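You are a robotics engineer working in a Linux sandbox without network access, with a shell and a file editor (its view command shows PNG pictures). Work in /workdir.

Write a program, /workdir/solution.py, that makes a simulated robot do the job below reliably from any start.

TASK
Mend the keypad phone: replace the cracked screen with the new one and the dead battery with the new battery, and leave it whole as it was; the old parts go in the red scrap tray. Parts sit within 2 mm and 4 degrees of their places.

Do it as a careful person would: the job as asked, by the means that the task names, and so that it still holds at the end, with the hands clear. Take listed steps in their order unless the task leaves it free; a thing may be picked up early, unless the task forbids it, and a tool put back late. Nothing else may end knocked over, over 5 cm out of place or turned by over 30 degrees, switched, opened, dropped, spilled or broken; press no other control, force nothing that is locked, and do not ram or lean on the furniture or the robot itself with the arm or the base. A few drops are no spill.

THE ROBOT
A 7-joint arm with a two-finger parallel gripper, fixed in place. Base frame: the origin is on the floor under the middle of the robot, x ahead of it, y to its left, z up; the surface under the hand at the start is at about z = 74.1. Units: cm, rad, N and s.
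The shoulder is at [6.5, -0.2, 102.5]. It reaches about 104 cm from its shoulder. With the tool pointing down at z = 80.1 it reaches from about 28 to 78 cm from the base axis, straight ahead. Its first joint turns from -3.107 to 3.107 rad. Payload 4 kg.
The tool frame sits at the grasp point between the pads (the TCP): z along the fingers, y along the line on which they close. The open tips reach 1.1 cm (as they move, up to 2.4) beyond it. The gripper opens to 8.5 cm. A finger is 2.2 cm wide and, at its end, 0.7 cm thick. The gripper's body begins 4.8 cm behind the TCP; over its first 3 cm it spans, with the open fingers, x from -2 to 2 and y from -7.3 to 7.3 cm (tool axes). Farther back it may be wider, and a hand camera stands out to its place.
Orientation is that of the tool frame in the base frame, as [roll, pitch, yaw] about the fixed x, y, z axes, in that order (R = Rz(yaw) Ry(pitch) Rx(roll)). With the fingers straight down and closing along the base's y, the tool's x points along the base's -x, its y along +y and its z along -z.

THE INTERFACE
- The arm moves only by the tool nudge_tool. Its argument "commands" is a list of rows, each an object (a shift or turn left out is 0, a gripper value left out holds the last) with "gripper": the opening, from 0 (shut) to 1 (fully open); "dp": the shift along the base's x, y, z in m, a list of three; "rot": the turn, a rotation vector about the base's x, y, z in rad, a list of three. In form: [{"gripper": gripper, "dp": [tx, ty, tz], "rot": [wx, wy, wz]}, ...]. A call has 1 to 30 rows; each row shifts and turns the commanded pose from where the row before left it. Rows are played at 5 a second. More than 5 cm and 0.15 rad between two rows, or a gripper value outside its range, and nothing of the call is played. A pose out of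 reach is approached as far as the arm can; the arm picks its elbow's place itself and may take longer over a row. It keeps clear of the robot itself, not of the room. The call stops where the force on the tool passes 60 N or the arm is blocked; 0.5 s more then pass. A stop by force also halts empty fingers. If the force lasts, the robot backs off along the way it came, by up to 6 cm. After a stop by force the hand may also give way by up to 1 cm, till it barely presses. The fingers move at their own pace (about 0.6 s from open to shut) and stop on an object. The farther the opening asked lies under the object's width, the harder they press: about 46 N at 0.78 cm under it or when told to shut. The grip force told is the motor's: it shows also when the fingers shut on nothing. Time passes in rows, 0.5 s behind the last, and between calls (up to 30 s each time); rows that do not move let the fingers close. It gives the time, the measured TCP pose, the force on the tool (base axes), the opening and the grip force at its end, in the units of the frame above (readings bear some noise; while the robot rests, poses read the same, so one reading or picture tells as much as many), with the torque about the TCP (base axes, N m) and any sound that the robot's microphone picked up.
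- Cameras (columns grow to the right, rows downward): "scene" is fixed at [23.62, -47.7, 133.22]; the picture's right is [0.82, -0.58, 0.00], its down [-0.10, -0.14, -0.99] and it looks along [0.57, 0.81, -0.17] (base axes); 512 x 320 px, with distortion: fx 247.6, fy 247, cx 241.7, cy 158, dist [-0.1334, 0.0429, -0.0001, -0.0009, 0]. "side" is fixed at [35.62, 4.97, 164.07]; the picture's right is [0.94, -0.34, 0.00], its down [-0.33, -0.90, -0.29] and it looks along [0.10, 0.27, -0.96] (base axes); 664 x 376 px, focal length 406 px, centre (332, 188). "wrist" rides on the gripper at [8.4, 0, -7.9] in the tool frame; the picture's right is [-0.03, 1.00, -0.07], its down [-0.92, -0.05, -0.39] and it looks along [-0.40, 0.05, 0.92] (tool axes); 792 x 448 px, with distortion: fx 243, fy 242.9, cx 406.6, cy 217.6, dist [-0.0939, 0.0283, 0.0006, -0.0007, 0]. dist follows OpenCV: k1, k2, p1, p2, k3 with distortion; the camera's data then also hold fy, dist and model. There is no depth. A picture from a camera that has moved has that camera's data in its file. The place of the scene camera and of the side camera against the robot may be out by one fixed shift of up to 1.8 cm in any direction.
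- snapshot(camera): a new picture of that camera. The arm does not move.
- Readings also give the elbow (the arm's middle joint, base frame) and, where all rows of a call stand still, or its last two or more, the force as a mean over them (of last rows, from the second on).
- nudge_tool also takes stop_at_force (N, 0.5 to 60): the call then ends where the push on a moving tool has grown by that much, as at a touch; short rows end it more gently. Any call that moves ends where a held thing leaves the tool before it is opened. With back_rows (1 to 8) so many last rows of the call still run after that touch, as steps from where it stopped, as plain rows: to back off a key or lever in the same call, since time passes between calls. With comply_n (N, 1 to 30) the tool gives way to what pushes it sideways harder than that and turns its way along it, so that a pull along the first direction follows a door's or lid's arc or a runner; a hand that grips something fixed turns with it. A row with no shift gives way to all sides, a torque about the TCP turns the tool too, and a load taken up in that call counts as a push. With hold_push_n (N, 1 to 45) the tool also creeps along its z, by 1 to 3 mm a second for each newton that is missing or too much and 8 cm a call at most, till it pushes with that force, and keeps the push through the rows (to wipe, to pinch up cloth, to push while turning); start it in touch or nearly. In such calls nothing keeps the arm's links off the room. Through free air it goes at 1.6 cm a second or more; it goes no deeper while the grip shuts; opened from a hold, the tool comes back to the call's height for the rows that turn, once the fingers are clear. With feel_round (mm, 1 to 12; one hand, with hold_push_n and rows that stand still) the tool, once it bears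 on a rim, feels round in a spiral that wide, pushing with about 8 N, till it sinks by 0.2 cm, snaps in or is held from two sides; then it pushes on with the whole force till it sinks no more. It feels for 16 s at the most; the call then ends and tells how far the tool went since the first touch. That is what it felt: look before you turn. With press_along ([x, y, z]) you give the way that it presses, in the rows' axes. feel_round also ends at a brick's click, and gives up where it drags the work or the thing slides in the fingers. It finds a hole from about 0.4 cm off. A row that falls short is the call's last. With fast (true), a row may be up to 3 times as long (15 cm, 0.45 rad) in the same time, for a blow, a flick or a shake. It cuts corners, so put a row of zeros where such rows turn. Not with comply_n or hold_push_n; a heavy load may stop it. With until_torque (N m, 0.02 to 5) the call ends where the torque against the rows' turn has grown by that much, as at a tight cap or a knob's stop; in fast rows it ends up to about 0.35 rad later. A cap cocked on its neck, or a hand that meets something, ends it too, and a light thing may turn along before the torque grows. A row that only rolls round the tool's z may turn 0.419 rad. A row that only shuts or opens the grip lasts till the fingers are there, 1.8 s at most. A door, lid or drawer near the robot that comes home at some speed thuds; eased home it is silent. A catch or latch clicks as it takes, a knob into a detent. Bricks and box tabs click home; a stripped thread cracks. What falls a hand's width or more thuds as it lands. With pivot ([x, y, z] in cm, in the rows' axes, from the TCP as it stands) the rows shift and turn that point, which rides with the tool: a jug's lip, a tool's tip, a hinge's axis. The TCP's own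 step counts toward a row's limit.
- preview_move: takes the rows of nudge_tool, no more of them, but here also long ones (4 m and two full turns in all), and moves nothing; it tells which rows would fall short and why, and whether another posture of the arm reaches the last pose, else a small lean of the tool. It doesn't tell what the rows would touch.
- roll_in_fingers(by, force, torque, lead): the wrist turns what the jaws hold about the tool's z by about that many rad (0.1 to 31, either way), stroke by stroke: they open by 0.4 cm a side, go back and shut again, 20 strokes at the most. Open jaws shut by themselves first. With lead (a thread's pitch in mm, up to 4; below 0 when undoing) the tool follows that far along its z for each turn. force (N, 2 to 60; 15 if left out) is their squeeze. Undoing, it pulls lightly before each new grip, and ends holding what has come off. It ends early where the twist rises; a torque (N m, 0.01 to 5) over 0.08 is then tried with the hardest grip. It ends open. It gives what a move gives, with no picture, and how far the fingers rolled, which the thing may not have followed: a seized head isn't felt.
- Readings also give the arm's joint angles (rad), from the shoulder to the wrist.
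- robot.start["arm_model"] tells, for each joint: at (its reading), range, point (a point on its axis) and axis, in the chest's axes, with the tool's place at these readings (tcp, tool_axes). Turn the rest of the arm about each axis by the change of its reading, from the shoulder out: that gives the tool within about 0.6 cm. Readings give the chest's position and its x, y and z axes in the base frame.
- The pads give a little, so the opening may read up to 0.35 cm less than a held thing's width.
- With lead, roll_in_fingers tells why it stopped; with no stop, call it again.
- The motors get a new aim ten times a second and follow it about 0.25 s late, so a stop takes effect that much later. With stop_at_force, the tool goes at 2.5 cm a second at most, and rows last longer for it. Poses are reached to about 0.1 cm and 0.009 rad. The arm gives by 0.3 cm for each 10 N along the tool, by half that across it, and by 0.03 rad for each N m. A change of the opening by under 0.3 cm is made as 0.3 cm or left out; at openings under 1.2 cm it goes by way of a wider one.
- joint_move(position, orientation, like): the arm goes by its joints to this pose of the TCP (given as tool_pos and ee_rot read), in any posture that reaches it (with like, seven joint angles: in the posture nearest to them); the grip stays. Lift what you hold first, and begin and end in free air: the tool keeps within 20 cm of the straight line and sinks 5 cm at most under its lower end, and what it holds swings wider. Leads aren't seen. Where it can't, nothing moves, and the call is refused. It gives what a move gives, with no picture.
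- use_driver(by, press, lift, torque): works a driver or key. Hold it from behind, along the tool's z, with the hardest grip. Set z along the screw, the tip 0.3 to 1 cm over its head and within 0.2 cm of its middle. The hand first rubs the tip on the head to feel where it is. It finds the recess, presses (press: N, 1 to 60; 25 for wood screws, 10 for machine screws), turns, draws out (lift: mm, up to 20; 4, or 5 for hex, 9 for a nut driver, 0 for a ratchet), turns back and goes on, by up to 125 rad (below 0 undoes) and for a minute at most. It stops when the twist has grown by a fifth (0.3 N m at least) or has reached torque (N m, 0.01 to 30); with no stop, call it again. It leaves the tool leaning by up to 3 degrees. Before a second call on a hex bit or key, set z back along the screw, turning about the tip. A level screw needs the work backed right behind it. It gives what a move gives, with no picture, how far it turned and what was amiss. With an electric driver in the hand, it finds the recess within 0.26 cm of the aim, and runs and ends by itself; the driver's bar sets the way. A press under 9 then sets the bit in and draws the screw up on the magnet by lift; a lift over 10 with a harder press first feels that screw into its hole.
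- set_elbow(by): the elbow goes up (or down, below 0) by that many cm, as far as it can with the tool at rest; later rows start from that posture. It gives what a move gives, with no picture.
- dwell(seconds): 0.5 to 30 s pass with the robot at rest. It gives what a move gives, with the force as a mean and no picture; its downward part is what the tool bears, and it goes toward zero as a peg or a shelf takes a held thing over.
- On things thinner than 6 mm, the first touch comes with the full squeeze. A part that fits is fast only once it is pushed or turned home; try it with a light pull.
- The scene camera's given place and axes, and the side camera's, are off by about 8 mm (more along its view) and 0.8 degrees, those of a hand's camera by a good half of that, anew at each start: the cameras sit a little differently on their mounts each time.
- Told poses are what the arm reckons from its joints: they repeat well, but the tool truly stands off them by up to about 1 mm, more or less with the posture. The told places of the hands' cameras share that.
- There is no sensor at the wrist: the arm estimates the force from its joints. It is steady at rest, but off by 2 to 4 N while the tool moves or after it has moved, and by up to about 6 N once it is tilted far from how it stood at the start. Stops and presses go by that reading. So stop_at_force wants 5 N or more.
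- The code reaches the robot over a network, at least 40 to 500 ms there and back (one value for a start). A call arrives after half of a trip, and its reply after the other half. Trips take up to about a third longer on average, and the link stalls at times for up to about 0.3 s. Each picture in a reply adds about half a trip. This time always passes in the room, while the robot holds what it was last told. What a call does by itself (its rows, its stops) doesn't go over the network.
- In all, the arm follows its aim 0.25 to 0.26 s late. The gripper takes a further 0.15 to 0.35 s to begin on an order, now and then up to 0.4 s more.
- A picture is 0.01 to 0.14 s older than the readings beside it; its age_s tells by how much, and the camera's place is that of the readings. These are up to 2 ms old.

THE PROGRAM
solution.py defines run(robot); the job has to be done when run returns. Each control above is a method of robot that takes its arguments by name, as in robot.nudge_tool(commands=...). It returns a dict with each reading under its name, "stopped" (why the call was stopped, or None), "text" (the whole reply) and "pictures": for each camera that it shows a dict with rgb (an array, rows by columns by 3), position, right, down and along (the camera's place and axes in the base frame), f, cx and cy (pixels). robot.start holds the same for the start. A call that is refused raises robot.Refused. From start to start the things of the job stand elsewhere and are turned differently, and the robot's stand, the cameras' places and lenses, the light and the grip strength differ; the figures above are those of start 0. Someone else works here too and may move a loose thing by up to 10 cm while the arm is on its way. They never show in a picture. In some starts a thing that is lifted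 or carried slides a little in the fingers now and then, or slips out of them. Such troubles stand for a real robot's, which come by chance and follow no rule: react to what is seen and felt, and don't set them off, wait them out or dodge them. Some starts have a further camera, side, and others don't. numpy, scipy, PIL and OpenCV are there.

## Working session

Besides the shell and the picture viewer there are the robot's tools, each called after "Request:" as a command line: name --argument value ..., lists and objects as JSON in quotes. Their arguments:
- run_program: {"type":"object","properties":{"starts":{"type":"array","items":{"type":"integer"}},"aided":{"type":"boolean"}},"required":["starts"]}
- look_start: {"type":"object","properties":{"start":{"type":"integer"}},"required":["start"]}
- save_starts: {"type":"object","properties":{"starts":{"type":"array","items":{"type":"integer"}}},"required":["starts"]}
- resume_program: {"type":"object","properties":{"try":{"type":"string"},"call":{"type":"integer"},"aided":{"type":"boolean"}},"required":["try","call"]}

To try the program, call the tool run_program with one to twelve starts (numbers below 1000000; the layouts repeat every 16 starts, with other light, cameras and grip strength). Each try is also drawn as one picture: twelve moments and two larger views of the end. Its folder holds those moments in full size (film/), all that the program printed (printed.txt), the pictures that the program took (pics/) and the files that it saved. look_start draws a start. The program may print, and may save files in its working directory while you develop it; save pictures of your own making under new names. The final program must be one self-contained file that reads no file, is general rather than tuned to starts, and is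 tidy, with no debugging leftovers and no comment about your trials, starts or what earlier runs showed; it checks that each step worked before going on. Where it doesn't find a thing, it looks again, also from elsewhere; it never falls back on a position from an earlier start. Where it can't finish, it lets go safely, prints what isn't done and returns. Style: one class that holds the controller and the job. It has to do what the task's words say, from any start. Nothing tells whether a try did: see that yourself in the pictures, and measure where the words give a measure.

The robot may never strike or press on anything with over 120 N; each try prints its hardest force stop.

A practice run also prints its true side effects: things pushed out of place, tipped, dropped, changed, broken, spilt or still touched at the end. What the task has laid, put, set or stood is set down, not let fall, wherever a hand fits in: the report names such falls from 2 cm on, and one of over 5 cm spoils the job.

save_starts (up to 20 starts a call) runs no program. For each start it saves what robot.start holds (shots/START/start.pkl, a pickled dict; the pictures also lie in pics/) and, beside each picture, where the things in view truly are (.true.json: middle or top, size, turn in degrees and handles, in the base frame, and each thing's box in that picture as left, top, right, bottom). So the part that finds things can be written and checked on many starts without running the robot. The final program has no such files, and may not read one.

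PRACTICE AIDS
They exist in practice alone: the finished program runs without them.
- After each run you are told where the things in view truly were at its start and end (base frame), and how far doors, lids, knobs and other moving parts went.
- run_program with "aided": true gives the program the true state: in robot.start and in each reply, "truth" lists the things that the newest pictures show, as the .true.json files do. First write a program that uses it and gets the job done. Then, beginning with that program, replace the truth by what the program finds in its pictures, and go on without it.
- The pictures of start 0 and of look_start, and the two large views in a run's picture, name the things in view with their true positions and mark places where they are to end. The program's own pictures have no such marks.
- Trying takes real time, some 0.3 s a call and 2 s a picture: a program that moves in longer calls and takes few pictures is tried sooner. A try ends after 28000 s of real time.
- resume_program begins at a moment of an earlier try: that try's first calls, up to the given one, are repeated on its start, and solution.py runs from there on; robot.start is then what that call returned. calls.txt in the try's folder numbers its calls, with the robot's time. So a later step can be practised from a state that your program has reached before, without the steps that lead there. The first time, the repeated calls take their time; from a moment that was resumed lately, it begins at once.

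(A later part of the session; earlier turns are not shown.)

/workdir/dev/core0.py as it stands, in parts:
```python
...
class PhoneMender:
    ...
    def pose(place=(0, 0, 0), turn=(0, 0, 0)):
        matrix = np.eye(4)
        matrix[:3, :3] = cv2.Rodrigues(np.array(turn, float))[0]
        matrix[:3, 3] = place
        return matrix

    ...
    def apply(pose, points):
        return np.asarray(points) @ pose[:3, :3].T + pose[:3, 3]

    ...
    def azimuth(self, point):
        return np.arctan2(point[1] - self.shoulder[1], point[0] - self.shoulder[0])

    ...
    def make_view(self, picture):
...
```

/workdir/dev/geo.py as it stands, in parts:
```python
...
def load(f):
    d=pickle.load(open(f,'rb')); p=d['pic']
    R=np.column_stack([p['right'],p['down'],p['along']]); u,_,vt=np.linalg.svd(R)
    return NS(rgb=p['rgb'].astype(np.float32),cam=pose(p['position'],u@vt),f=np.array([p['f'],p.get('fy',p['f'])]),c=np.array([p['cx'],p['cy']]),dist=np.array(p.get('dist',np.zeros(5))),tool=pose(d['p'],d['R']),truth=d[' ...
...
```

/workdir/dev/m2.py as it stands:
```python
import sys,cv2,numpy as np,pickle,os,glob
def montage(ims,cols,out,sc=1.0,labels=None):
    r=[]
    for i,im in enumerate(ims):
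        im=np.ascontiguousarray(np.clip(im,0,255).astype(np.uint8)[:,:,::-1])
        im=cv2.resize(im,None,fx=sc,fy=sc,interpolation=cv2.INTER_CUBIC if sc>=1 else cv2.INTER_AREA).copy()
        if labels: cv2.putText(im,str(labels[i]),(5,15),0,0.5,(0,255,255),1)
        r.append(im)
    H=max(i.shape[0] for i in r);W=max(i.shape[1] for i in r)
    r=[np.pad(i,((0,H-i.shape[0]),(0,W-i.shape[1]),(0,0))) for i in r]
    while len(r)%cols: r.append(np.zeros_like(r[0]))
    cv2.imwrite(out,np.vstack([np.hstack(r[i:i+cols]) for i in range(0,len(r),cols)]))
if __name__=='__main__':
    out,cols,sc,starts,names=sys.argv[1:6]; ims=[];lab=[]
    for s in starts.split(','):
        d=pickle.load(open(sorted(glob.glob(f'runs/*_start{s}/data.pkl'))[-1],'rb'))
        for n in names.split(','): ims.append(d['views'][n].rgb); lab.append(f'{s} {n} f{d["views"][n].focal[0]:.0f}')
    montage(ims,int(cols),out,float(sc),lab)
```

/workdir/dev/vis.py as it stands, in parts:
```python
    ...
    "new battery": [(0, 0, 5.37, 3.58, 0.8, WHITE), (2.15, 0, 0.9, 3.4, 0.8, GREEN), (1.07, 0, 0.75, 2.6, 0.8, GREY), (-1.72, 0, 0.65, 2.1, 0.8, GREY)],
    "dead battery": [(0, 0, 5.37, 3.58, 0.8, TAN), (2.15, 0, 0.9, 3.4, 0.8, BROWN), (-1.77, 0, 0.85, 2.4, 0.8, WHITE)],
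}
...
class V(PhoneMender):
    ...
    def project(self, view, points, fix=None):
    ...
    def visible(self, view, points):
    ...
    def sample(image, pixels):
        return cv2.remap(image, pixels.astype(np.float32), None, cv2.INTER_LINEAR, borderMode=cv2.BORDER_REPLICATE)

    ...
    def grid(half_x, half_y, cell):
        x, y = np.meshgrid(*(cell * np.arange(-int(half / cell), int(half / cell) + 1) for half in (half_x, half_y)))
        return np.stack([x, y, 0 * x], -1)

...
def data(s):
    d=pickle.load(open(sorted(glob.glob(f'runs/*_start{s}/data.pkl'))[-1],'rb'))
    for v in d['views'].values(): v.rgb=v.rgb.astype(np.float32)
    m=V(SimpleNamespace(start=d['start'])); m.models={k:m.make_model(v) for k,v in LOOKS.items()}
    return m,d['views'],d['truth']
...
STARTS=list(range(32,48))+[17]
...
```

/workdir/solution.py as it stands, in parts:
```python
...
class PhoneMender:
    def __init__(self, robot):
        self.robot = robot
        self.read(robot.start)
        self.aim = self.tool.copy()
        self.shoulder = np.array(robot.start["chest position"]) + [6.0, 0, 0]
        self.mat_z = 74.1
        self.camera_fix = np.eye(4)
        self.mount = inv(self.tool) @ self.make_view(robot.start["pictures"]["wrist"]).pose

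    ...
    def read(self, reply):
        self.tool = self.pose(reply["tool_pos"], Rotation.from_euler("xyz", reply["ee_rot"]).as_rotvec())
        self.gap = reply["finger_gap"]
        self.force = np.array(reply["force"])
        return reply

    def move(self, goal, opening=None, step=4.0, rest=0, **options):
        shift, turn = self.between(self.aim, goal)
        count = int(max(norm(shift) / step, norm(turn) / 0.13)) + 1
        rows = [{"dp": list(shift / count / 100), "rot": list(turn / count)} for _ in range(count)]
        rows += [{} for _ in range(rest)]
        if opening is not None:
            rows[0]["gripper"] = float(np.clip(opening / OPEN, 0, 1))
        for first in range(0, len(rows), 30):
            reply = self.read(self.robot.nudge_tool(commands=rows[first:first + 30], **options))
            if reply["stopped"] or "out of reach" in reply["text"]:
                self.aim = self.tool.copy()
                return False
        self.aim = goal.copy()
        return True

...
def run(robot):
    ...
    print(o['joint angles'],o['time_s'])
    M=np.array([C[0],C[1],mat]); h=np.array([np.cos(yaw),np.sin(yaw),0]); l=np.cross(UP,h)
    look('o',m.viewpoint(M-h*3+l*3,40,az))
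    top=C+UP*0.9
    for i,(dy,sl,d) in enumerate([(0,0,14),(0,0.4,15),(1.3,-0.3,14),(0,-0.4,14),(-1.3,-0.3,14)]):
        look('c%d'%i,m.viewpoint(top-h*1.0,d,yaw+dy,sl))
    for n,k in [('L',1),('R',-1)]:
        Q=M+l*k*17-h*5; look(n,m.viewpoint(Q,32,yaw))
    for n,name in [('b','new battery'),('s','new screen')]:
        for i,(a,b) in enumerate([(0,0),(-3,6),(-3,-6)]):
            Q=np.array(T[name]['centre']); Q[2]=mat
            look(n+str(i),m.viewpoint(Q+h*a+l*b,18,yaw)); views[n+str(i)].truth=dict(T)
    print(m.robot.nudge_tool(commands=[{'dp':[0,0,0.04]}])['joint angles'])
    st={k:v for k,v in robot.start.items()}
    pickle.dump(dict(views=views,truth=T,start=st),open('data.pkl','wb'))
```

```bash
cd /workdir && cat > dev/t4.py <<'EOF'
from vis import *
from m2 import montage
import os,json
from scipy import ndimage
np.set_printoptions(precision=2,suppress=True,linewidth=200)
def chroma(rgb): 
    l=np.log(rgb+8); return l[...,1:]-l[...,:1]
ims=[];lab=[]
for i in sorted(int(x) for x in os.listdir('shots')):
    st=pickle.load(open(f'shots/{i}/start.pkl','rb')); m=V(SimpleNamespace(start=st))
    T={t['name']:t for f in glob.glob(f'shots/{i}/pics/*.true.json') for t in json.load(open(f))['things']}
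    P=m.grid(100,100,1)+[6,0,74.1]; r=norm(P[...,:2]-[6,0],axis=-1); out=[]
    for cams in (['scene'],['scene','wrist'],['scene','side','wrist']):
        acc=np.zeros(P.shape[:2],bool)
        for c in cams:
            if c not in st['pictures']: continue
            v=m.make_view(st['pictures'][c]); px=m.project(v,P)
            seen=(px>0).all(-1)&(px<v.rgb.shape[1::-1]).all(-1)&((P-v.pose[:3,3])@v.pose[:3,2]>5)
            rgb=m.sample(cv2.GaussianBlur(v.rgb,(0,0),1),px); ch=chroma(rgb)
            acc|=seen&(ch.min(-1)>0.12)&(ch.sum(-1)>0.35)&(r>30)&(r<95)&(rgb.max(-1)>50)
            if cams==['scene']: im=rgb*seen[...,None]; im[acc&~ndimage.binary_erosion(acc)]=[255,255,0]
        acc=ndimage.binary_opening(acc,iterations=1)
        dens=ndimage.gaussian_filter(acc*1.,18); k=np.unravel_index(dens.argmax(),dens.shape)
        out.append((round(float(np.degrees(m.azimuth(P[k])-m.azimuth(T['front cover']['centre'])))),round(float(r[k]-norm(np.array(T['front cover']['centre'][:2])-[6,0]))),int(acc.sum())))
    print(i,out,end=' | '); ims.append(im); lab.append(i)
montage(ims,9,'tmp/a.png',1,lab)
cal=pickle.load(open('tmp/cal.pkl','rb')); ims=[]
for s in STARTS:
    m,vs,T=data(s); m.camera_fix,m.scale,ph=cal[s]; mat=ph[2,3]-3.2-0.22*m.scale; v=vs['L']
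    def col(P,v=v): return m.sample(v.rgb,m.project(v,P)).reshape(-1,3)
    keys=col(m.apply(ph,(m.grid(1.4,1.6,0.1)+[-3.1,0,1.87])*m.scale),vs['c0']); keys=keys[keys.sum(1)>np.median(keys.sum(1))]
    w=np.median(chroma(keys),0)
    P=m.apply(ph,m.grid(12,20,0.5)); P[...,2]=mat; c=np.median(chroma(col(P)),0)
    tr=chroma(col(m.grid(3.5,3.5,.3)+T['scrap tray']['top']))
    P=m.apply(ph,m.grid(30,48,0.25)); P[...,2]=mat; rgb=m.sample(cv2.GaussianBlur(v.rgb,(0,0),1),m.project(v,P)); seen=m.visible(v,P)
    print(s,'white',w,np.median(keys,0),'mat',c,'tray',np.percentile(tr[:,0],[5,50,95]),np.median(tr[:,1]))
    d=chroma(rgb)-w; u=(c-w)/norm(c-w); free=(d@u>0.65*norm(c-w))&(abs(d@[u[1],-u[0]])<0.15)
    red=d[...,0]<-0.8
    im=rgb*(0.3+0.7*seen[...,None]); im[free&seen]=im[free&seen]*0.5+[0,120,0]; im[red&seen]=[255,0,255]
    ims.append(im.transpose(1,0,2)[::-1,::-1])
montage(ims,5,'tmp/b.png',1,STARTS)
EOF
python3 dev/t4.py
```

```text
0 [(-10, 0, 1707), (-6, 0, 2131), (-5, 1, 2513)] | 1 [(-6, 0, 2001), (-5, 0, 2419), (-4, 1, 2487)] | 2 [(1, 0, 1664), (-3, 0, 1991), (-3, 1, 2323)] | 3 [(-5, -2, 1712), (-5, -2, 1827), (-4, -2, 1942)] | 4 [(-5, 3, 2111), (-5, 3, 2222), (-5, 3, 2687)] | 5 [(-11, 1, 1787), (-8, 1, 2159), (-5, 3, 2422)] | 6 [(-13, 4, 1857), (-9, 2, 2242), (-8, 2, 2550)] | 7 [(-7, 2, 1964), (-5, 2, 2196), (-4, 2, 2355)] | 8 [(-4, 1, 2264), (-3, 1, 2531), (-4, 2, 2655)] | 9 [(-12, 7, 1853), (-9, 6, 2236), (-5, 4, 2556)] | 10 [(-161, 74, 0), (-161, 74, 0), (-6, 5, 1519)] | 11 [(-5, 3, 2294), (-5, 3, 2500), (-4, 3, 2597)] | 12 [(9, 5, 1022), (0, 0, 2102), (-2, 2, 2308)] | 13 [(-11, -1, 1537), (-9, -1, 1725), (-6, 1, 2241)] | 14 [(-9, -1, 1689), (-7, 0, 1948), (-3, 1, 2288)] | 15 [(-9, 3, 1959), (-5, 3, 2326), (-5, 3, 2326)] | 16 [(-12, -1, 1643), (-9, 2, 2224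), (-7, 3, 2628)] | 17 [(-8, 2, 1638), (-9, 1, 1925), (-7, 1, 2107)] | 18 [(-3, 0, 2034), (-4, 0, 2276), (-4, 0, 2301)] | 19 [(-5, 1, 2092), (-4, 0, 2282), (-5, 2, 2564)] | 20 [(-3, 5, 2418), (-4, 4, 2857), (-5, 3, 5878)] | 21 [(-10, 2, 1773), (-8, 1, 2198), (-6, 2, 2420)] | 22 [(-12, 3, 1877), (-7, 1, 2497), (-7, 1, 2560)] | 23 [(-5, 0, 1581), (-6, 1, 1838), (-4, 2, 2280)] | 24 [(-7, 4, 1757), (-2, 2, 2174), (-5, 2, 2448)] | 25 [(-15, 3, 1521), (-13, 3, 1845), (-9, 2, 2282)] | 26 [(-8, 4, 1845), (-5, 2, 2282), (-5, 2, 2402)] | 27 [(-10, 1, 1889), (-9, 1, 2072), (-9, 1, 2114)] | 28 [(-9, 3, 783), (-10, -1, 1697), (-9, 0, 1737)] | 29 [(-11, 0, 1717), (-8, 0, 2126), (-7, 1, 2353)] | 30 [(-8, 0, 1598), (-5, 0, 1970), (-4, 0, 2105)] | 31 [(-10, 3, 1950), (-6, 3, 2389), (-6, 3, 2537)] | 32 [(-5, -1, 1622), (-7, 2, 2232), (-6, 2, 2516)] | 48 [(-8, -2, 1868), (-7, -1, 2302), (-7, 0, 2385)] | 1004 [(4, 1, 1142), (-6, 1, 2019), (-3, 2, 2309)] | 500011 [(-15, 4, 1518), (-9, 2, 2185), (-7, 3, 2491)] | 32 white [0.04 0.02] [135.92 141.61 138.58] mat [0.33 0.37] tray [-0.91 -0.85 -0.78] -0.8024843
33 white [-0.04 -0.18] [110.44 105.41  91.22] mat [0.19 0.19] tray [-1.22 -1.17 -1.09] -0.87799406
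34 white [-0.02  0.06] [221.03 215.81 234.72] mat [0.2  0.54] tray [-1.21 -1.11  0.03] -0.8973627
35 white [-0.04 -0.12] [139.76 133.05 122.64] mat [0.21 0.36] tray [-0.99 -0.96 -0.91] -1.0759282
36 white [-0.02 -0.03] [112.08 109.41 108.52] mat [0.17 0.41] tray [-1.08 -1.03 -0.95] -1.0697575
37 white [-0.05 -0.03] [149.11 141.35 144.85] mat [0.38 0.5 ] tray [-0.95 -0.92 -0.88] -1.1565347
38 white [-0.02 -0.01] [175.82 172.45 174.45] mat [0.27 0.33] tray [-0.97 -0.9  -0.81] -0.7094574
39 white [0.02 0.04] [124.98 127.14 129.51] mat [0.39 0.5 ] tray [-0.95 -0.91 -0.84] -1.3733301
40 white [0.04 0.02] [136.4  141.95 139.02] mat [0.32 0.53] tray [-0.8  -0.77 -0.74] -0.6898155
41 white [-0.   -0.02] [142.12 141.41 138.16] mat [0.23 0.33] tray [-0.91 -0.86 -0.79] -0.8192563
42 white [0.04 0.04] [138.78 144.42 145.22] mat [0.28 0.56] tray [-0.84 -0.79 -0.73] -0.93912125
43 white [-0.   -0.01] [164.75 164.34 162.34] mat [0.26 0.57] tray [-0.93 -0.85 -0.76] -0.971045
44 white [-0.14 -0.13] [124.25 107.51 107.85] mat [0.11 0.21] tray [-0.88 -0.85 -0.8 ] -1.2412214
45 white [-0.08 -0.13] [135.27 124.63 117.35] mat [0.19 0.24] tray [-0.99 -0.93 -0.88] -0.8047929
46 white [-0.05 -0.09] [151.   143.34 136.94] mat [0.16 0.28] tray [-1.14 -1.1  -1.03] -1.2996099
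47 white [0.   0.03] [134.28 134.41 138.5 ] mat [0.34 0.52] tray [-1.15 -1.11 -1.05] -1.2158678
17 white [-0.06 -0.07] [207.69 193.83 193.23] mat [0.19 0.46] tray [-1.09 -1.05 -0.99] -0.96939373
```

View /workdir/tmp/a.png

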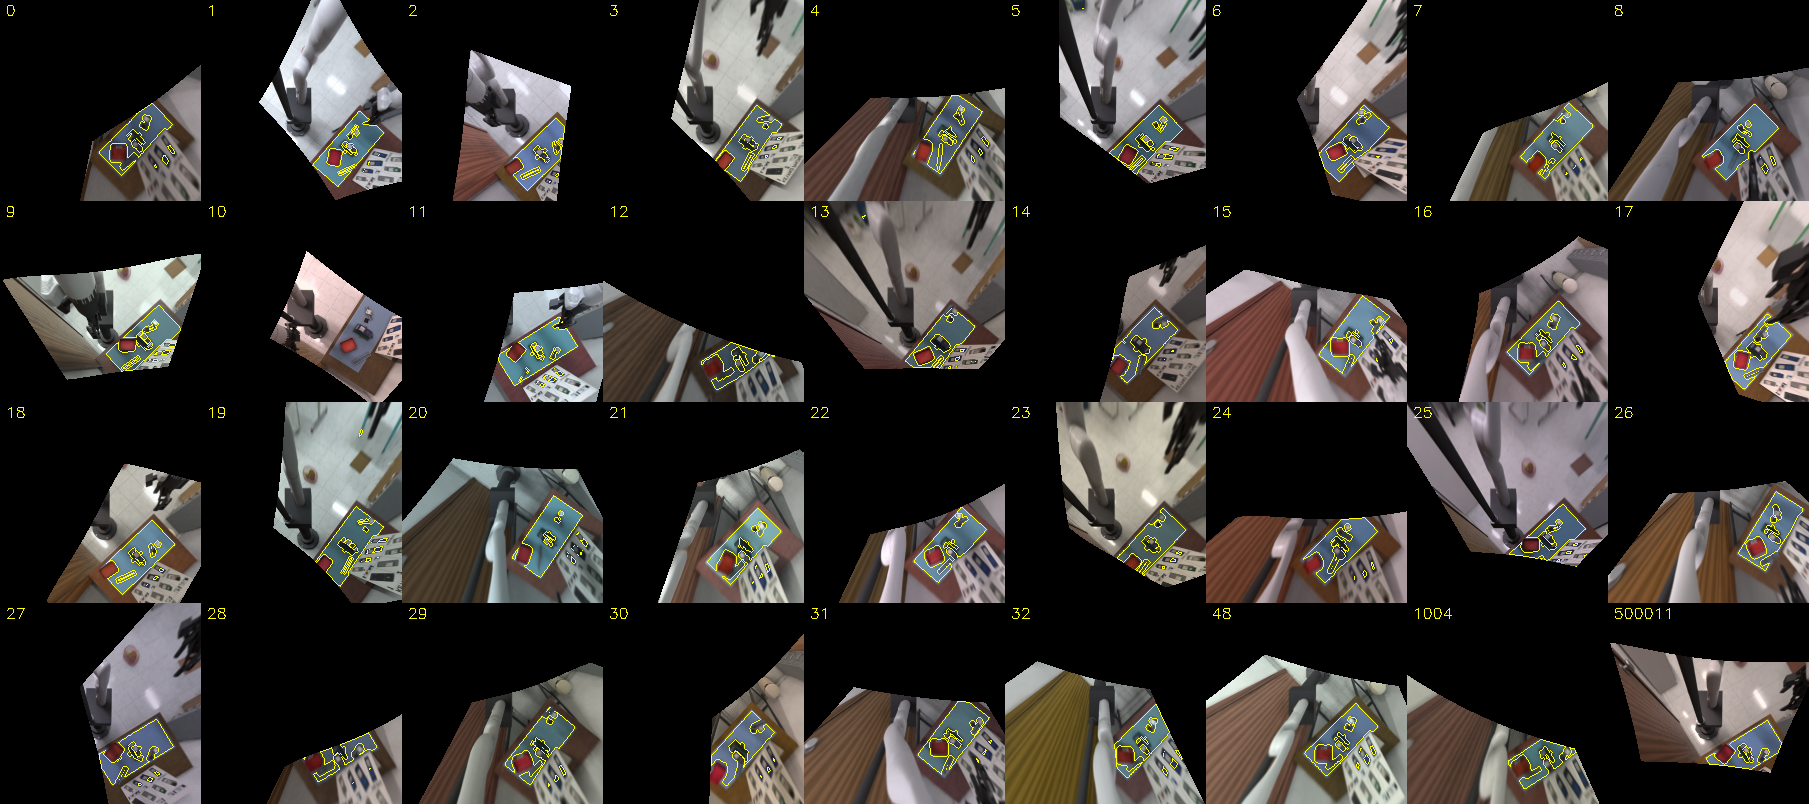

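View /workdir/tmp/b.png

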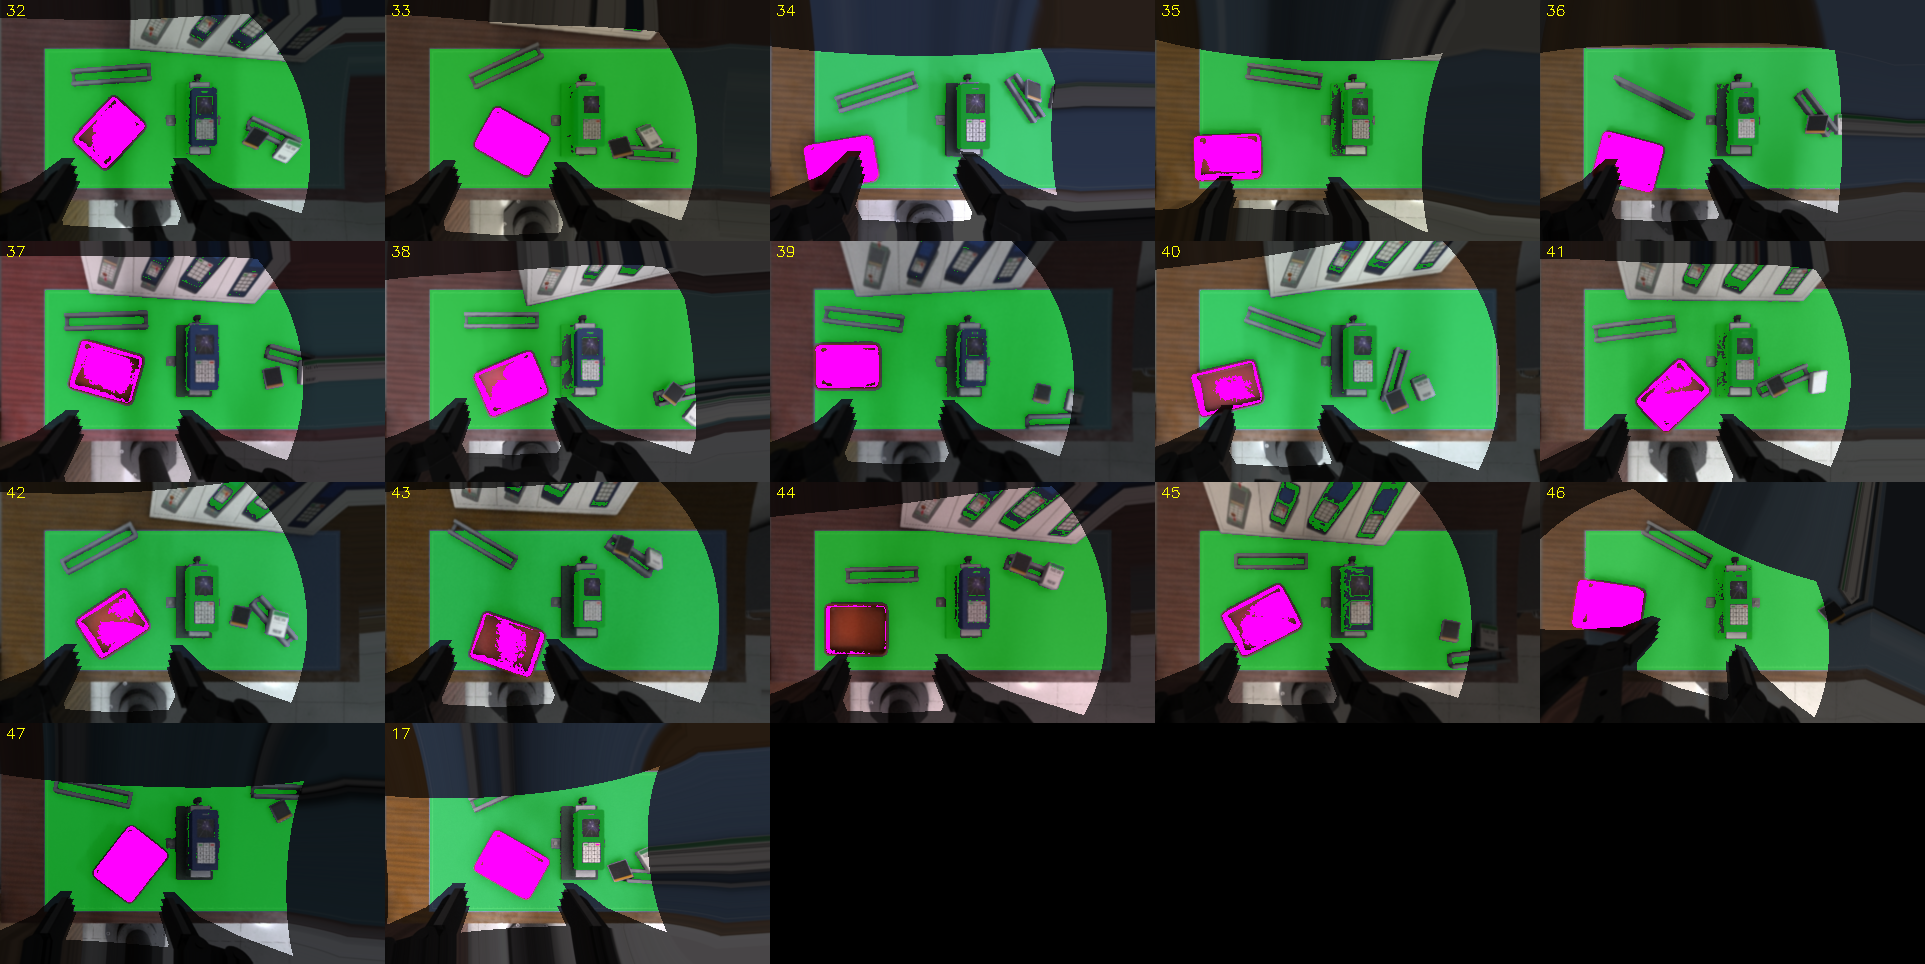

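```bash
cd /workdir && cat > dev/main.py <<'EOF'
"""Mends the keypad phone: a new screen and a new battery go in, the old ones go to the scrap tray.

Lengths are in cm, angles in rad, and poses are 4x4 matrices. A part's frame lies in the middle
of its underside, with x toward the phone's screen end and z up. Sizes are nominal: the program
measures the factor by which this phone differs from them.
"""
from itertools import product
from types import SimpleNamespace

import cv2
import numpy as np
from numpy.linalg import inv, norm
from scipy import ndimage
from scipy.spatial.transform import Rotation

UP = np.array([0.0, 0.0, 1.0])
OPEN = 8.5
UPPER_ARM, FOREARM, HAND = 42.1, 31.4, 30.95
ROUGH_TABLE_Z = 74.1

NAVY, WHITE, BLACK, GREY = (45, 60, 115), (215, 215, 215), (45, 45, 48), (140, 140, 145)
GREEN, RED, AMBER, ORANGE = (50, 160, 80), (210, 60, 65), (210, 145, 55), (205, 90, 40)
PCB, TAN, BROWN, MAT = (35, 110, 70), (150, 125, 85), (105, 85, 55), (100, 150, 180)

# How things look from above, as rectangles painted in turn: x, y, length, width, height, colour.
# A window has no colour; a blotch without sharp edges has no height.
KEYS = [(0.835 * row, 1.24 * column, 0.7, 1.1, 0.87, WHITE) for row in range(-2, 3) for column in (-1, 0, 1)]
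KEYS += [(1.66, 1.23, 0.37, 0.78, 0.87, GREEN), (1.66, -1.23, 0.37, 0.78, 0.87, RED)]
KEYPAD = [(0, 0, 4.68, 4.18, 0.45, GREY)] + KEYS
COVER = [(0, 0, 12.7, 5.57, 1.73, NAVY), (-2.7, 0, 4.28, 3.78, 1.73, None),
         (2.43, 0, 3.73, 3.54, 1.73, None), (5.29, 0, 0.23, 1.4, 1.73, GREY)]
PHONE = [patch[:5] + (patch[5] or BLACK,) for patch in COVER]
PHONE += [(x - 2.7, y, length, width, z + 1, colour) for x, y, length, width, z, colour in KEYS]
SCREEN = [(0, 0, 4.58, 3.98, 0.45, WHITE), (0.23, 0, 3.83, 3.69, 0.45, BLACK), (-1.9, 0, 0.485, 3.7, 0.45, AMBER)]
BOARD = [(0, 0, 11.95, 4.78, 0.16, PCB), (2.19, 0, 2.21, 2.82, 0.16, WHITE), (-2.7, 0, 4.4, 4.0, None, WHITE)]
BOARD += [(4.35, side * 2.11, 0.6, 0.16, 0.3, WHITE) for side in (-1, 1)]
BOARD += [(4.65, side * 1.85, 0.16, 0.6, 0.3, WHITE) for side in (-1, 1)]
NEW_BATTERY = [(0, 0, 5.37, 3.58, 0.8, WHITE), (2.13, 0, 0.88, 3.32, 0.8, GREEN),
               (1.08, 0, 0.75, 2.5, None, GREY), (-1.72, 0.04, 0.65, 2.0, 0.8, GREY)]
DEAD_BATTERY = [(0, 0, 5.37, 3.58, 0.8, TAN), (2.13, 0, 0.88, 3.32, 0.8, BROWN), (-1.75, 0, 0.88, 2.4, 0.8, WHITE)]
EARPIECE = [(0, 0, 0.9, 1.8, 0.45, BLACK), (0, 0, 0.45, 1.3, 0.45, GREY)]
MICROPHONE = [(0, 0, 0.6, 1.2, 0.45, ORANGE), (0, 0, 0.22, 0.22, 0.45, BLACK)]

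# Per part: its look, its seat in the phone, where the fingertips take it (x, z), and the height
# in the phone at which it can pass in and out sideways.
PARTS = {
    "cover": (COVER, (0, 0, 0), (0, 0.45), 2.3),
    "cracked screen": (SCREEN, (2.26, 0, 1.0), (0, 0.08), 1.65),
    "new screen": (SCREEN, (2.26, 0, 1.0), (0, 0.08), 1.65),
    "board": (BOARD, (0, 0, 0.84), (2.1, -0.35), 1.75),
    "dead battery": (DEAD_BATTERY, (-0.78, 0, 0), (0, 0.2), 1.2),
    "new battery": (NEW_BATTERY, (-0.78, 0, 0), (0, 0.2), 1.2),
    "keypad": (KEYPAD, (-2.7, 0, 1.0), (0, 0.1), 1.7),
    "earpiece": (EARPIECE, (5.33, 0, 1.0), (0, 0.23), 1.7),
    "microphone": (MICROPHONE, (-5.52, 0, 1.0), (-0.85, 0.23), 2.1),
}
BOARD_ON_COVER = (5.75, 0, 1.73)


class PhoneMender:
    """The controller and the job."""

    def __init__(self, robot):
        self.robot = robot
        self.sounds = ""
        self.read(robot.start)
        self.aim = self.tool.copy()
        self.shoulder = np.add(robot.start["chest position"], (6, 0, 0))
        self.gains = np.ones(3, np.float32)
        self.camera_fix = np.eye(4)
        self.mount = inv(self.tool) @ self.make_view(robot.start["pictures"]["wrist"]).pose
        self.scale = 1.0
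        self.mat_z = ROUGH_TABLE_Z
        self.mat_tint = self.phone = self.tray = self.map = self.held = None
        self.close_views = []
        self.parts = {name: SimpleNamespace(name=name, model=self.make_model(look), seat=np.array(seat),
                                            grip=grip, lane=lane, pose=None)
                      for name, (look, seat, grip, lane) in PARTS.items()}

    # ------------------------------------------------------------------ the job

    def mend(self):
        parts = self.parts
        steps = [
            ("find the phone", self.find_phone),
            ("take the cover off", self.park_cover),
            ("scrap the cracked screen", lambda: self.scrap(parts["cracked screen"])),
            ("lift the board out", self.park_board),
            ("scrap the dead battery", lambda: self.scrap(parts["dead battery"])),
            ("fit the new battery", lambda: self.install(parts["new battery"])),
            ("refit the board", lambda: self.install(parts["board"])),
            ("check the microphone", lambda: self.install(parts["microphone"])),
            ("check the earpiece", lambda: self.install(parts["earpiece"])),
            ("check the keypad", lambda: self.install(parts["keypad"])),
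            ("fit the new screen", lambda: self.install(parts["new screen"])),
            ("close the cover", self.close_cover),
        ]
        try:
            while steps:
                steps[0][1]()
                steps.pop(0)
            print("The phone is mended and the old parts are in the scrap tray.")
        except (RuntimeError, self.robot.Refused) as trouble:
            print(f"Stopped: {trouble}. Not done: {', '.join(name for name, _ in steps)}.")
        self.withdraw()

    def park_cover(self):
        spot = self.free_spot(-7, 12.5, 4)
        self.transfer(self.parts["cover"], lambda: spot,
                      lambda pose: self.misfit(self.parts["cover"], pose, spot).max() < 1.0)

    def park_board(self):
        """Lays the board, with the small parts that ride on it, on the cover.

        It is too thin to be pinched off the mat, so one end is left overhanging for the fingers.
        """
        board, cover = self.parts["board"], self.parts["cover"]
        spot = self.locate(cover) @ self.pose(np.multiply(BOARD_ON_COVER, self.scale))
        self.transfer(board, lambda: spot, lambda pose: self.misfit(board, pose, spot).max() < 1.2)

    def scrap(self, part):
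        self.transfer(part, self.tray_spot, self.in_tray)

    def install(self, part):
        seat = self.seat(part)
        self.transfer(part, lambda: seat, lambda pose: (self.misfit(part, pose, seat) < (0.15, 0.15, 0.2)).all())

    def close_cover(self):
        cover = self.parts["cover"]
        seat = self.seat(cover)
        for _ in range(5):
            self.sounds = ""
            self.locate(cover)
            if self.bring(cover, seat) and ("snap" in self.sounds or self.press_cover()):
                if (self.misfit(cover, self.locate(cover), seat) < 0.25).all():
                    return
        raise RuntimeError("the cover doesn't snap shut")

    def press_cover(self):
        """Presses the cover home with the fingertips, harder and harder until it snaps."""
        self.touch_cover()
        while "snap" not in self.sounds and self.lag() < 1.6:
            if not self.move(self.raised(self.aim, -0.2)):
                break
        self.move(self.raised(self.tool, 2), step=0.5)
        return "snap" in self.sounds

    def transfer(self, part, find_goal, arrived):
        """Brings a part to its goal from wherever it is seen, until it is seen to be there."""
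        for _ in range(7):
            if arrived(self.locate(part)):
                return
            self.bring(part, find_goal())
        if not arrived(self.locate(part)):
            raise RuntimeError(f"the {part.name} doesn't get to its place")

    def withdraw(self):
        if self.held is not None:
            self.touch_down(7)
            self.release()
        self.move(self.viewpoint(self.tool[:3, 3], 18))

    # ------------------------------------------------------------------ handling a part

    def bring(self, part, goal):
        """One try at moving a part; one that can't go there in one grasp is first laid on the mat."""
        grasp = self.plan_grasp(part, goal)
        direct = grasp is not None
        if not direct:
            length = part.model.size[0] * self.scale
            goal = self.free_spot(-length / 2, length / 2, 4)
            self.locate(part)
            grasp = self.plan_grasp(part, goal)
            if grasp is None:
                raise RuntimeError(f"the fingers can't get at the {part.name}")
        if not (self.pick(part, grasp) and self.carry(part, goal)):
            self.let_go(part)
            return False
        if self.over_holder(goal[:3, 3]):
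            self.insert(part, goal)
        else:
            self.set_down(part, goal)
        part.pose = self.tool @ self.held
        self.release()
        return direct

    def plan_grasp(self, part, goal):
        """The best pose of the tool in the part's frame that serves here and at the goal, or None."""
        width = part.model.size[1] * self.scale
        best, lowest_cost = None, 50
        for lean, shift in product((0, 0.1, 0.2, 0.3, 0.4, 0.5, -0.1, -0.2, -0.35), (0, 0.5, -0.5, 1, -1, 1.5, -1.5)):
            tips = (part.grip[0] * self.scale + shift + np.clip(2 * lean, -0.4, 0.4), 0,
                    part.grip[1] + 1.1 * abs(np.sin(lean)))
            grasp = self.hand(tips, 0, lean) @ self.pose(-UP * self.tip_length(width))
            tool = part.pose @ grasp
            fingertips = self.apply(tool, self.fingertips(width))
            tool = self.raised(tool, max(0, self.mat_z + 0.03 - fingertips[..., 2].min()))
            grasp = inv(part.pose) @ tool
            cost = 10 * abs(lean) + 2 * abs(shift) + 3 * self.overhang(tool)
            if not self.over_holder(part.pose[:3, 3]):
                cost += 60 * self.obstructed(fingertips).mean()
            if cost < lowest_cost and self.reachable(tool) and self.reachable(goal @ grasp):
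                best, lowest_cost = grasp, cost
        return best

    def fingertips(self, width):
        """Points that the ends of the fingers sweep as they close on that width, in the tool's frame."""
        end = self.grid(1.21, 0.41, 0.2) + (0, width / 2 + 0.7, self.tip_length(width) - 0.05)
        return np.concatenate([end, end * (1, -1, 1)])

    def obstructed(self, points):
        """Which points lie low over something that isn't bare mat."""
        ground = points * (1, 1, 0) + UP * self.mat_z
        return (points[..., 2] < self.mat_z + 0.9) & ~self.bare_mat(self.close_views, ground)

    def pick(self, part, grasp):
        width = part.model.size[1] * self.scale
        tool = part.pose @ grasp
        self.close_views = []
        self.travel(tool @ self.pose(-2 * UP), width + 0.8)
        score, pose = self.fit(part.model, [self.snapshot()], part.pose, (0.5, 0.5, 0, 0, 0, 0.1))
        if score < 0.35 or self.misfit(part, pose, part.pose).max() > 0.35:
            return False
        self.settle(tool @ self.pose(-1.5 * UP))
        if not self.move(tool, step=0.3, stop_at_force=14) or self.lag() > 0.25:
            return False
        self.set_opening(width - 0.8)
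        self.held = inv(self.tool) @ part.pose
        self.held[:3, :3] = inv(grasp)[:3, :3]
        self.held[1, 3] = 0
        return self.holds(part)

    def holds(self, part):
        return -0.5 < self.gap - part.model.size[1] * self.scale < 0.3

    def carry(self, part, goal):
        """Carries the held part low to above the goal; it enters and leaves its seat sideways."""
        seat, start = self.seat(part), part.pose
        from_seat, to_seat = (self.misfit(part, end, seat).max() < 0.6 for end in (start, goal))
        height, stops = self.mat_z + 4.5, [start, goal]
        if from_seat or to_seat:
            height = max(height, self.phone[2, 3] + part.lane * self.scale)
        if from_seat != to_seat:
            side = np.sign((inv(seat) @ (start if to_seat else goal))[1, 3])
            stops.insert(1, seat @ self.pose((0, 8 * side, 0)))
        free_way = [stop[:3, 3] for stop in stops[int(from_seat):len(stops) - int(to_seat)]]
        if free_way and self.over_holder(np.linspace(free_way[0], free_way[-1]), 1.5).any():
            height = self.phone[2, 3] + 2.6 * self.scale
        height = max(height, start[2, 3] + 0.6)
        for stop in stops:
            above = self.raised(stop, height - stop[2, 3])
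            moved = self.move(above @ inv(self.held), step=0.4 if stop is start else 2.0)
            if not (moved and self.holds(part)):
                return False
        self.measure_held(part)
        return self.holds(part)

    def measure_held(self, part):
        """Looks how the part lies in the fingers now, since it may have slid."""
        view, expected = self.snapshot(), self.tool @ self.held
        fits = []
        for along, up, pitch in product((0, -0.6, 0.6), (0, -0.4), (0, -0.2, 0.2)):
            seed = expected @ self.pose((along, 0, up), (0, pitch, 0))
            score, pose = self.fit(part.model, [view], seed, (0.3, 0.03, 0.1, 0, 0.05, 0))
            fits.append((score - 0.1 * self.misfit(part, pose, expected).max(), pose))
        score, pose = max(fits, key=lambda fit: fit[0])
        if score > 0.55 and (self.misfit(part, pose, expected) > (0.12, 0.2, 0.25)).any():
            self.held = inv(self.tool) @ pose

    def insert(self, part, seat):
        """Lowers the part into its seat; where it stays high, it tries the places round about."""
        for x, y in ((0, 0), (0.14, 0), (-0.14, 0), (0, 0.12), (0, -0.12), (0.28, 0), (-0.28, 0), (0, 0)):
            tool = seat @ self.pose((x, y, 0)) @ inv(self.held)
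            self.settle(self.raised(tool, 0.6))
            self.move(self.raised(tool, -0.17), step=0.12)
            if self.lag() < 0.17 + 0.15 or not self.holds(part):
                break
            self.move(self.raised(tool, 0.6), step=0.3)
        else:
            self.move(tool, step=0.12)
        if part.name == "cover":
            while "snap" not in self.sounds and self.aim[2, 3] > tool[2, 3] - 0.8:
                if not self.move(self.raised(self.aim, -0.2)):
                    break

    def set_down(self, part, spot):
        tool = spot @ inv(self.held)
        self.move(self.raised(tool, 0.5), step=1.0, stop_at_force=14)
        if part.name == "board":
            self.settle(self.raised(tool, 0.3))
            self.move(self.raised(tool, -0.08), step=0.1)
        else:
            self.touch_down(2)

    def let_go(self, part):
        """Ends a failed try: what is still in the fingers is set down where it is."""
        if self.held is not None:
            if self.gap > part.model.size[1] * self.scale - 0.5:
                self.touch_down(7)
            part.pose = self.tool @ self.held
            self.release()
        self.move(self.raised(self.tool, 2), step=1.0)

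    def release(self):
        self.move(self.raised(self.aim, max(0, self.lag() - 0.05)), step=0.2)
        self.set_opening(self.gap + 0.8)
        self.held = None
        self.move(self.raised(self.aim, 2), step=0.7)

    # ------------------------------------------------------------------ finding things

    def find_phone(self):
        """Finds the phone and calibrates the wrist camera, the heights and the sizes on it."""
        mat = self.find_mat()
        self.face(self.azimuth(mat))
        model, top = self.make_model(PHONE), UP * 5.2
        for swing in (0, 0.3, -0.3, 0.6, -0.6):
            target = self.shoulder + self.apply(self.pose(turn=UP * swing), mat - self.shoulder)
            view = self.look(target, 28, lean=0.4)
            for likeness, pose in self.candidates(model, view, target + top, 25, 1):
                if likeness > 0.55 and self.calibrate(model, view, pose):
                    for part in self.parts.values():
                        part.pose = None if part.name.startswith("new") else self.seat(part)
                    return
        raise RuntimeError("the phone is not to be seen")

    def find_mat(self):
        """The middle of the blue work mat, from the pictures at the start."""
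        points = self.grid(100, 100, 1.0) + (*self.shoulder[:2], self.mat_z)
        radius = norm((points - self.shoulder)[..., :2], axis=-1)
        votes = np.zeros(radius.shape)
        for picture in self.robot.start["pictures"].values():
            view = self.make_view(picture)
            brightness = view.rgb.min(-1)
            white = np.median(self.tint(view.rgb[brightness >= np.percentile(brightness, 85)]), axis=0)
            blueness = (self.tint(self.colours(view, points)) - white).min(-1)
            votes = np.maximum(votes, np.clip(blueness - 0.1, 0, 0.08) * self.in_picture(view, points))
        votes = ndimage.gaussian_filter(votes * (radius > 30) * (radius < 95), 18)
        return points.reshape(-1, 3)[np.where((radius > 45) & (radius < 70), votes, -1).argmax()]

    def calibrate(self, model, overview, pose):
        """Fits the phone's pose, its size and the camera's seat on the hand to views from all round."""
        top, yaw = pose[:3, 3] + UP * 1.73, self.heading(pose)
        views = [overview]
        for x, y, turn, lean in ((0, 0, 1.3, 0.5), (-1, 6, 0, 0.25), (1, 0, 0, 0), (-1, -6, 0, 0.25), (0, 0, -1.3, -0.1)):
            views.append(self.look(top + pose[:3, :3] @ (x, y, 0), 9, lean, yaw + turn))
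        matches = []
        for view in views:
            heights = np.linspace(-0.2, 0.2, 9) * (view.pose[2, 3] - top[2])
            seeds = [seed for height in heights for _, seed in
                     self.candidates(model, view, top + UP * height, 4, 1, yaw + np.linspace(-0.14, 0.14, 5))]
            score, seen = max((self.fit(model, [view], seed, reaches=(0.3, 0.2, 0.12)) for seed in seeds),
                              key=lambda fit: fit[0], default=(0, None))
            if score > 0.5:
                matches.append(self.match(model, view, seen, 0.12))
        if len(matches) < 5:
            return False
        spread = np.array((3, 3, 3, 0, 0, 0.3, 1, 1, 1, 0.03, 0.03, 0.03, 0.1))
        pose = self.solve(matches, self.solve(matches, pose, spread, 100), spread, 3)
        score, self.phone = self.fit(model, views, pose, spread, (0.15, 0.12, 0.12))
        if score < 0.62:
            self.camera_fix, self.scale = np.eye(4), 1.0
            return False
        self.phone[2, 3] = self.touch_cover() - 1.73 * self.scale
        self.move(self.raised(self.tool, 2))
        spread[2] = 0
        self.phone = self.fit(model, views, self.solve(matches, self.phone, spread, 3), spread, (0.15, 0.12))[1]
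        self.mat_z = self.phone[2, 3] - 3.2 - 0.22 * self.scale
        self.balance_colours(overview)
        return True

    def touch_cover(self):
        """Sets the fingertips on the cover, beside the screen; gives the height at which they rest."""
        opening = 3.7 * self.scale
        tips = self.apply(self.phone, np.multiply((0.9, 0, 1.73), self.scale))
        tool = self.hand(tips + UP * (self.tip_length(opening) + 0.6), self.heading(self.phone))
        self.travel(tool, opening)
        self.settle(tool)
        if not self.touch_down(2):
            raise RuntimeError("the fingers don't feel the cover")
        return self.tool[2, 3] - self.tip_length(self.gap)

    def balance_colours(self, view):
        """Takes the keys for white, and notes the mat's tint."""
        keys = self.apply(self.phone, (self.grid(1.4, 1.6, 0.1) + (-3.1, 0, 1.87)) * self.scale)
        white = self.colours(view, keys).mean((0, 1))
        self.gains = white.mean() / white
        around = self.apply(self.phone, self.grid(12, 20, 0.5)) * (1, 1, 0) + UP * self.mat_z
        self.mat_tint = np.median(self.tint(self.colours(view, around) * self.gains)[self.visible(view, around)], axis=0)

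    def locate(self, part):
        """Measures where the part lies: near where it was, or else anywhere on the table."""
        if part.pose is None or not self.inspect(part, part.pose):
            for height in (26, 17):
                if any(self.inspect(part, guess) for guess in self.search(part, self.survey(height))):
                    break
            else:
                raise RuntimeError(f"the {part.name} is not to be found")
        return part.pose

    def search(self, part, views):
        """The likeliest places of the part in these views, best first."""
        found = []
        for view, level in product(views, (self.mat_z + 0.4, self.phone[2, 3] + 1)):
            centre = np.append(view.pose[:2, 3], level + part.model.size[2])
            for likeness, seed in self.candidates(part.model, view, centre, 24, 2):
                score, pose = self.judge(part, [view], seed)
                found.append((score + likeness, seed))
        places = []
        for score, pose in sorted(found, key=lambda entry: -entry[0]):
            if score > 0.9 and all(norm(pose[:2, 3] - other[:2, 3]) > 4 for other in places):
                places.append(pose)
        return places[:3]

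    def inspect(self, part, guess):
        """Measures the part from three close views round the guess; tells whether it is there."""
        for _ in range(2):
            views = self.look_closely(guess[:3, 3])
            score, pose = self.judge(part, views, guess)
            if score < 0.85:
                levels = {round(max(guess[2, 3], self.mat_z)), round(self.mat_z + 0.4)}
                for view, level in product(views, levels):
                    centre = np.append(guess[:2, 3], level + part.model.size[2])
                    for _, seed in self.candidates(part.model, view, centre, 12, 2):
                        other_score, other = self.judge(part, views, seed)
                        if other_score > score + 0.02:
                            score, pose = other_score, other
            if score < 0.62:
                return False
            near, guess = norm(pose[:2, 3] - guess[:2, 3]) < 3, pose
            if near:
                break
            self.close_views = []
        if pose[2, 2] > np.cos(0.05) and not self.over_holder(pose[:3, 3]):
            level = self.pose(pose[:3, 3], UP * self.heading(pose))
            pose = self.fit(part.model, views, level, (1, 1, 0.5, 0, 0, 0.3), (0.15, 0.12))[1]
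        part.pose = pose
        return True

    def look_closely(self, point):
        """Three views of the place; the last ones serve as long as the hand has touched nothing."""
        if self.over_holder(point):
            centre, span = self.phone[:3, 3] + UP, 5
        else:
            centre, span = np.append(point[:2], self.mat_z + 1), 6.5
        if not self.close_views or norm(centre - self.close_views[0].subject) > 2:
            frame = self.pose(centre, UP * self.azimuth(centre))
            self.close_views = [self.look(self.apply(frame, offset), 7, 0.25, self.azimuth(centre))
                                for offset in ((-1.5, span, 0), (-1.5, -span, 0), (1, 0, 0))]
            self.close_views[0].subject = centre
        return self.close_views

    def survey(self, height=26):
        """Looks over the whole mat and maps where it is bare."""
        frame = self.raised(self.phone, self.mat_z - self.phone[2, 3])
        views = [self.look(self.apply(frame, (-1, y, 0)), height, 0.4) for y in (26, 9, -9, -26)]
        points = self.apply(frame, self.grid(40, 55, 0.5))
        bare = ndimage.binary_opening(self.bare_mat(views, points), iterations=2) & ~self.over_holder(points)
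        cover = self.parts["cover"]
        bare &= (abs(self.apply(inv(cover.pose), points))[..., :2] > cover.model.size[:2] * self.scale / 2).any(-1)
        spanned = ndimage.distance_transform_edt(ndimage.distance_transform_edt(~bare) < 20) >= 20
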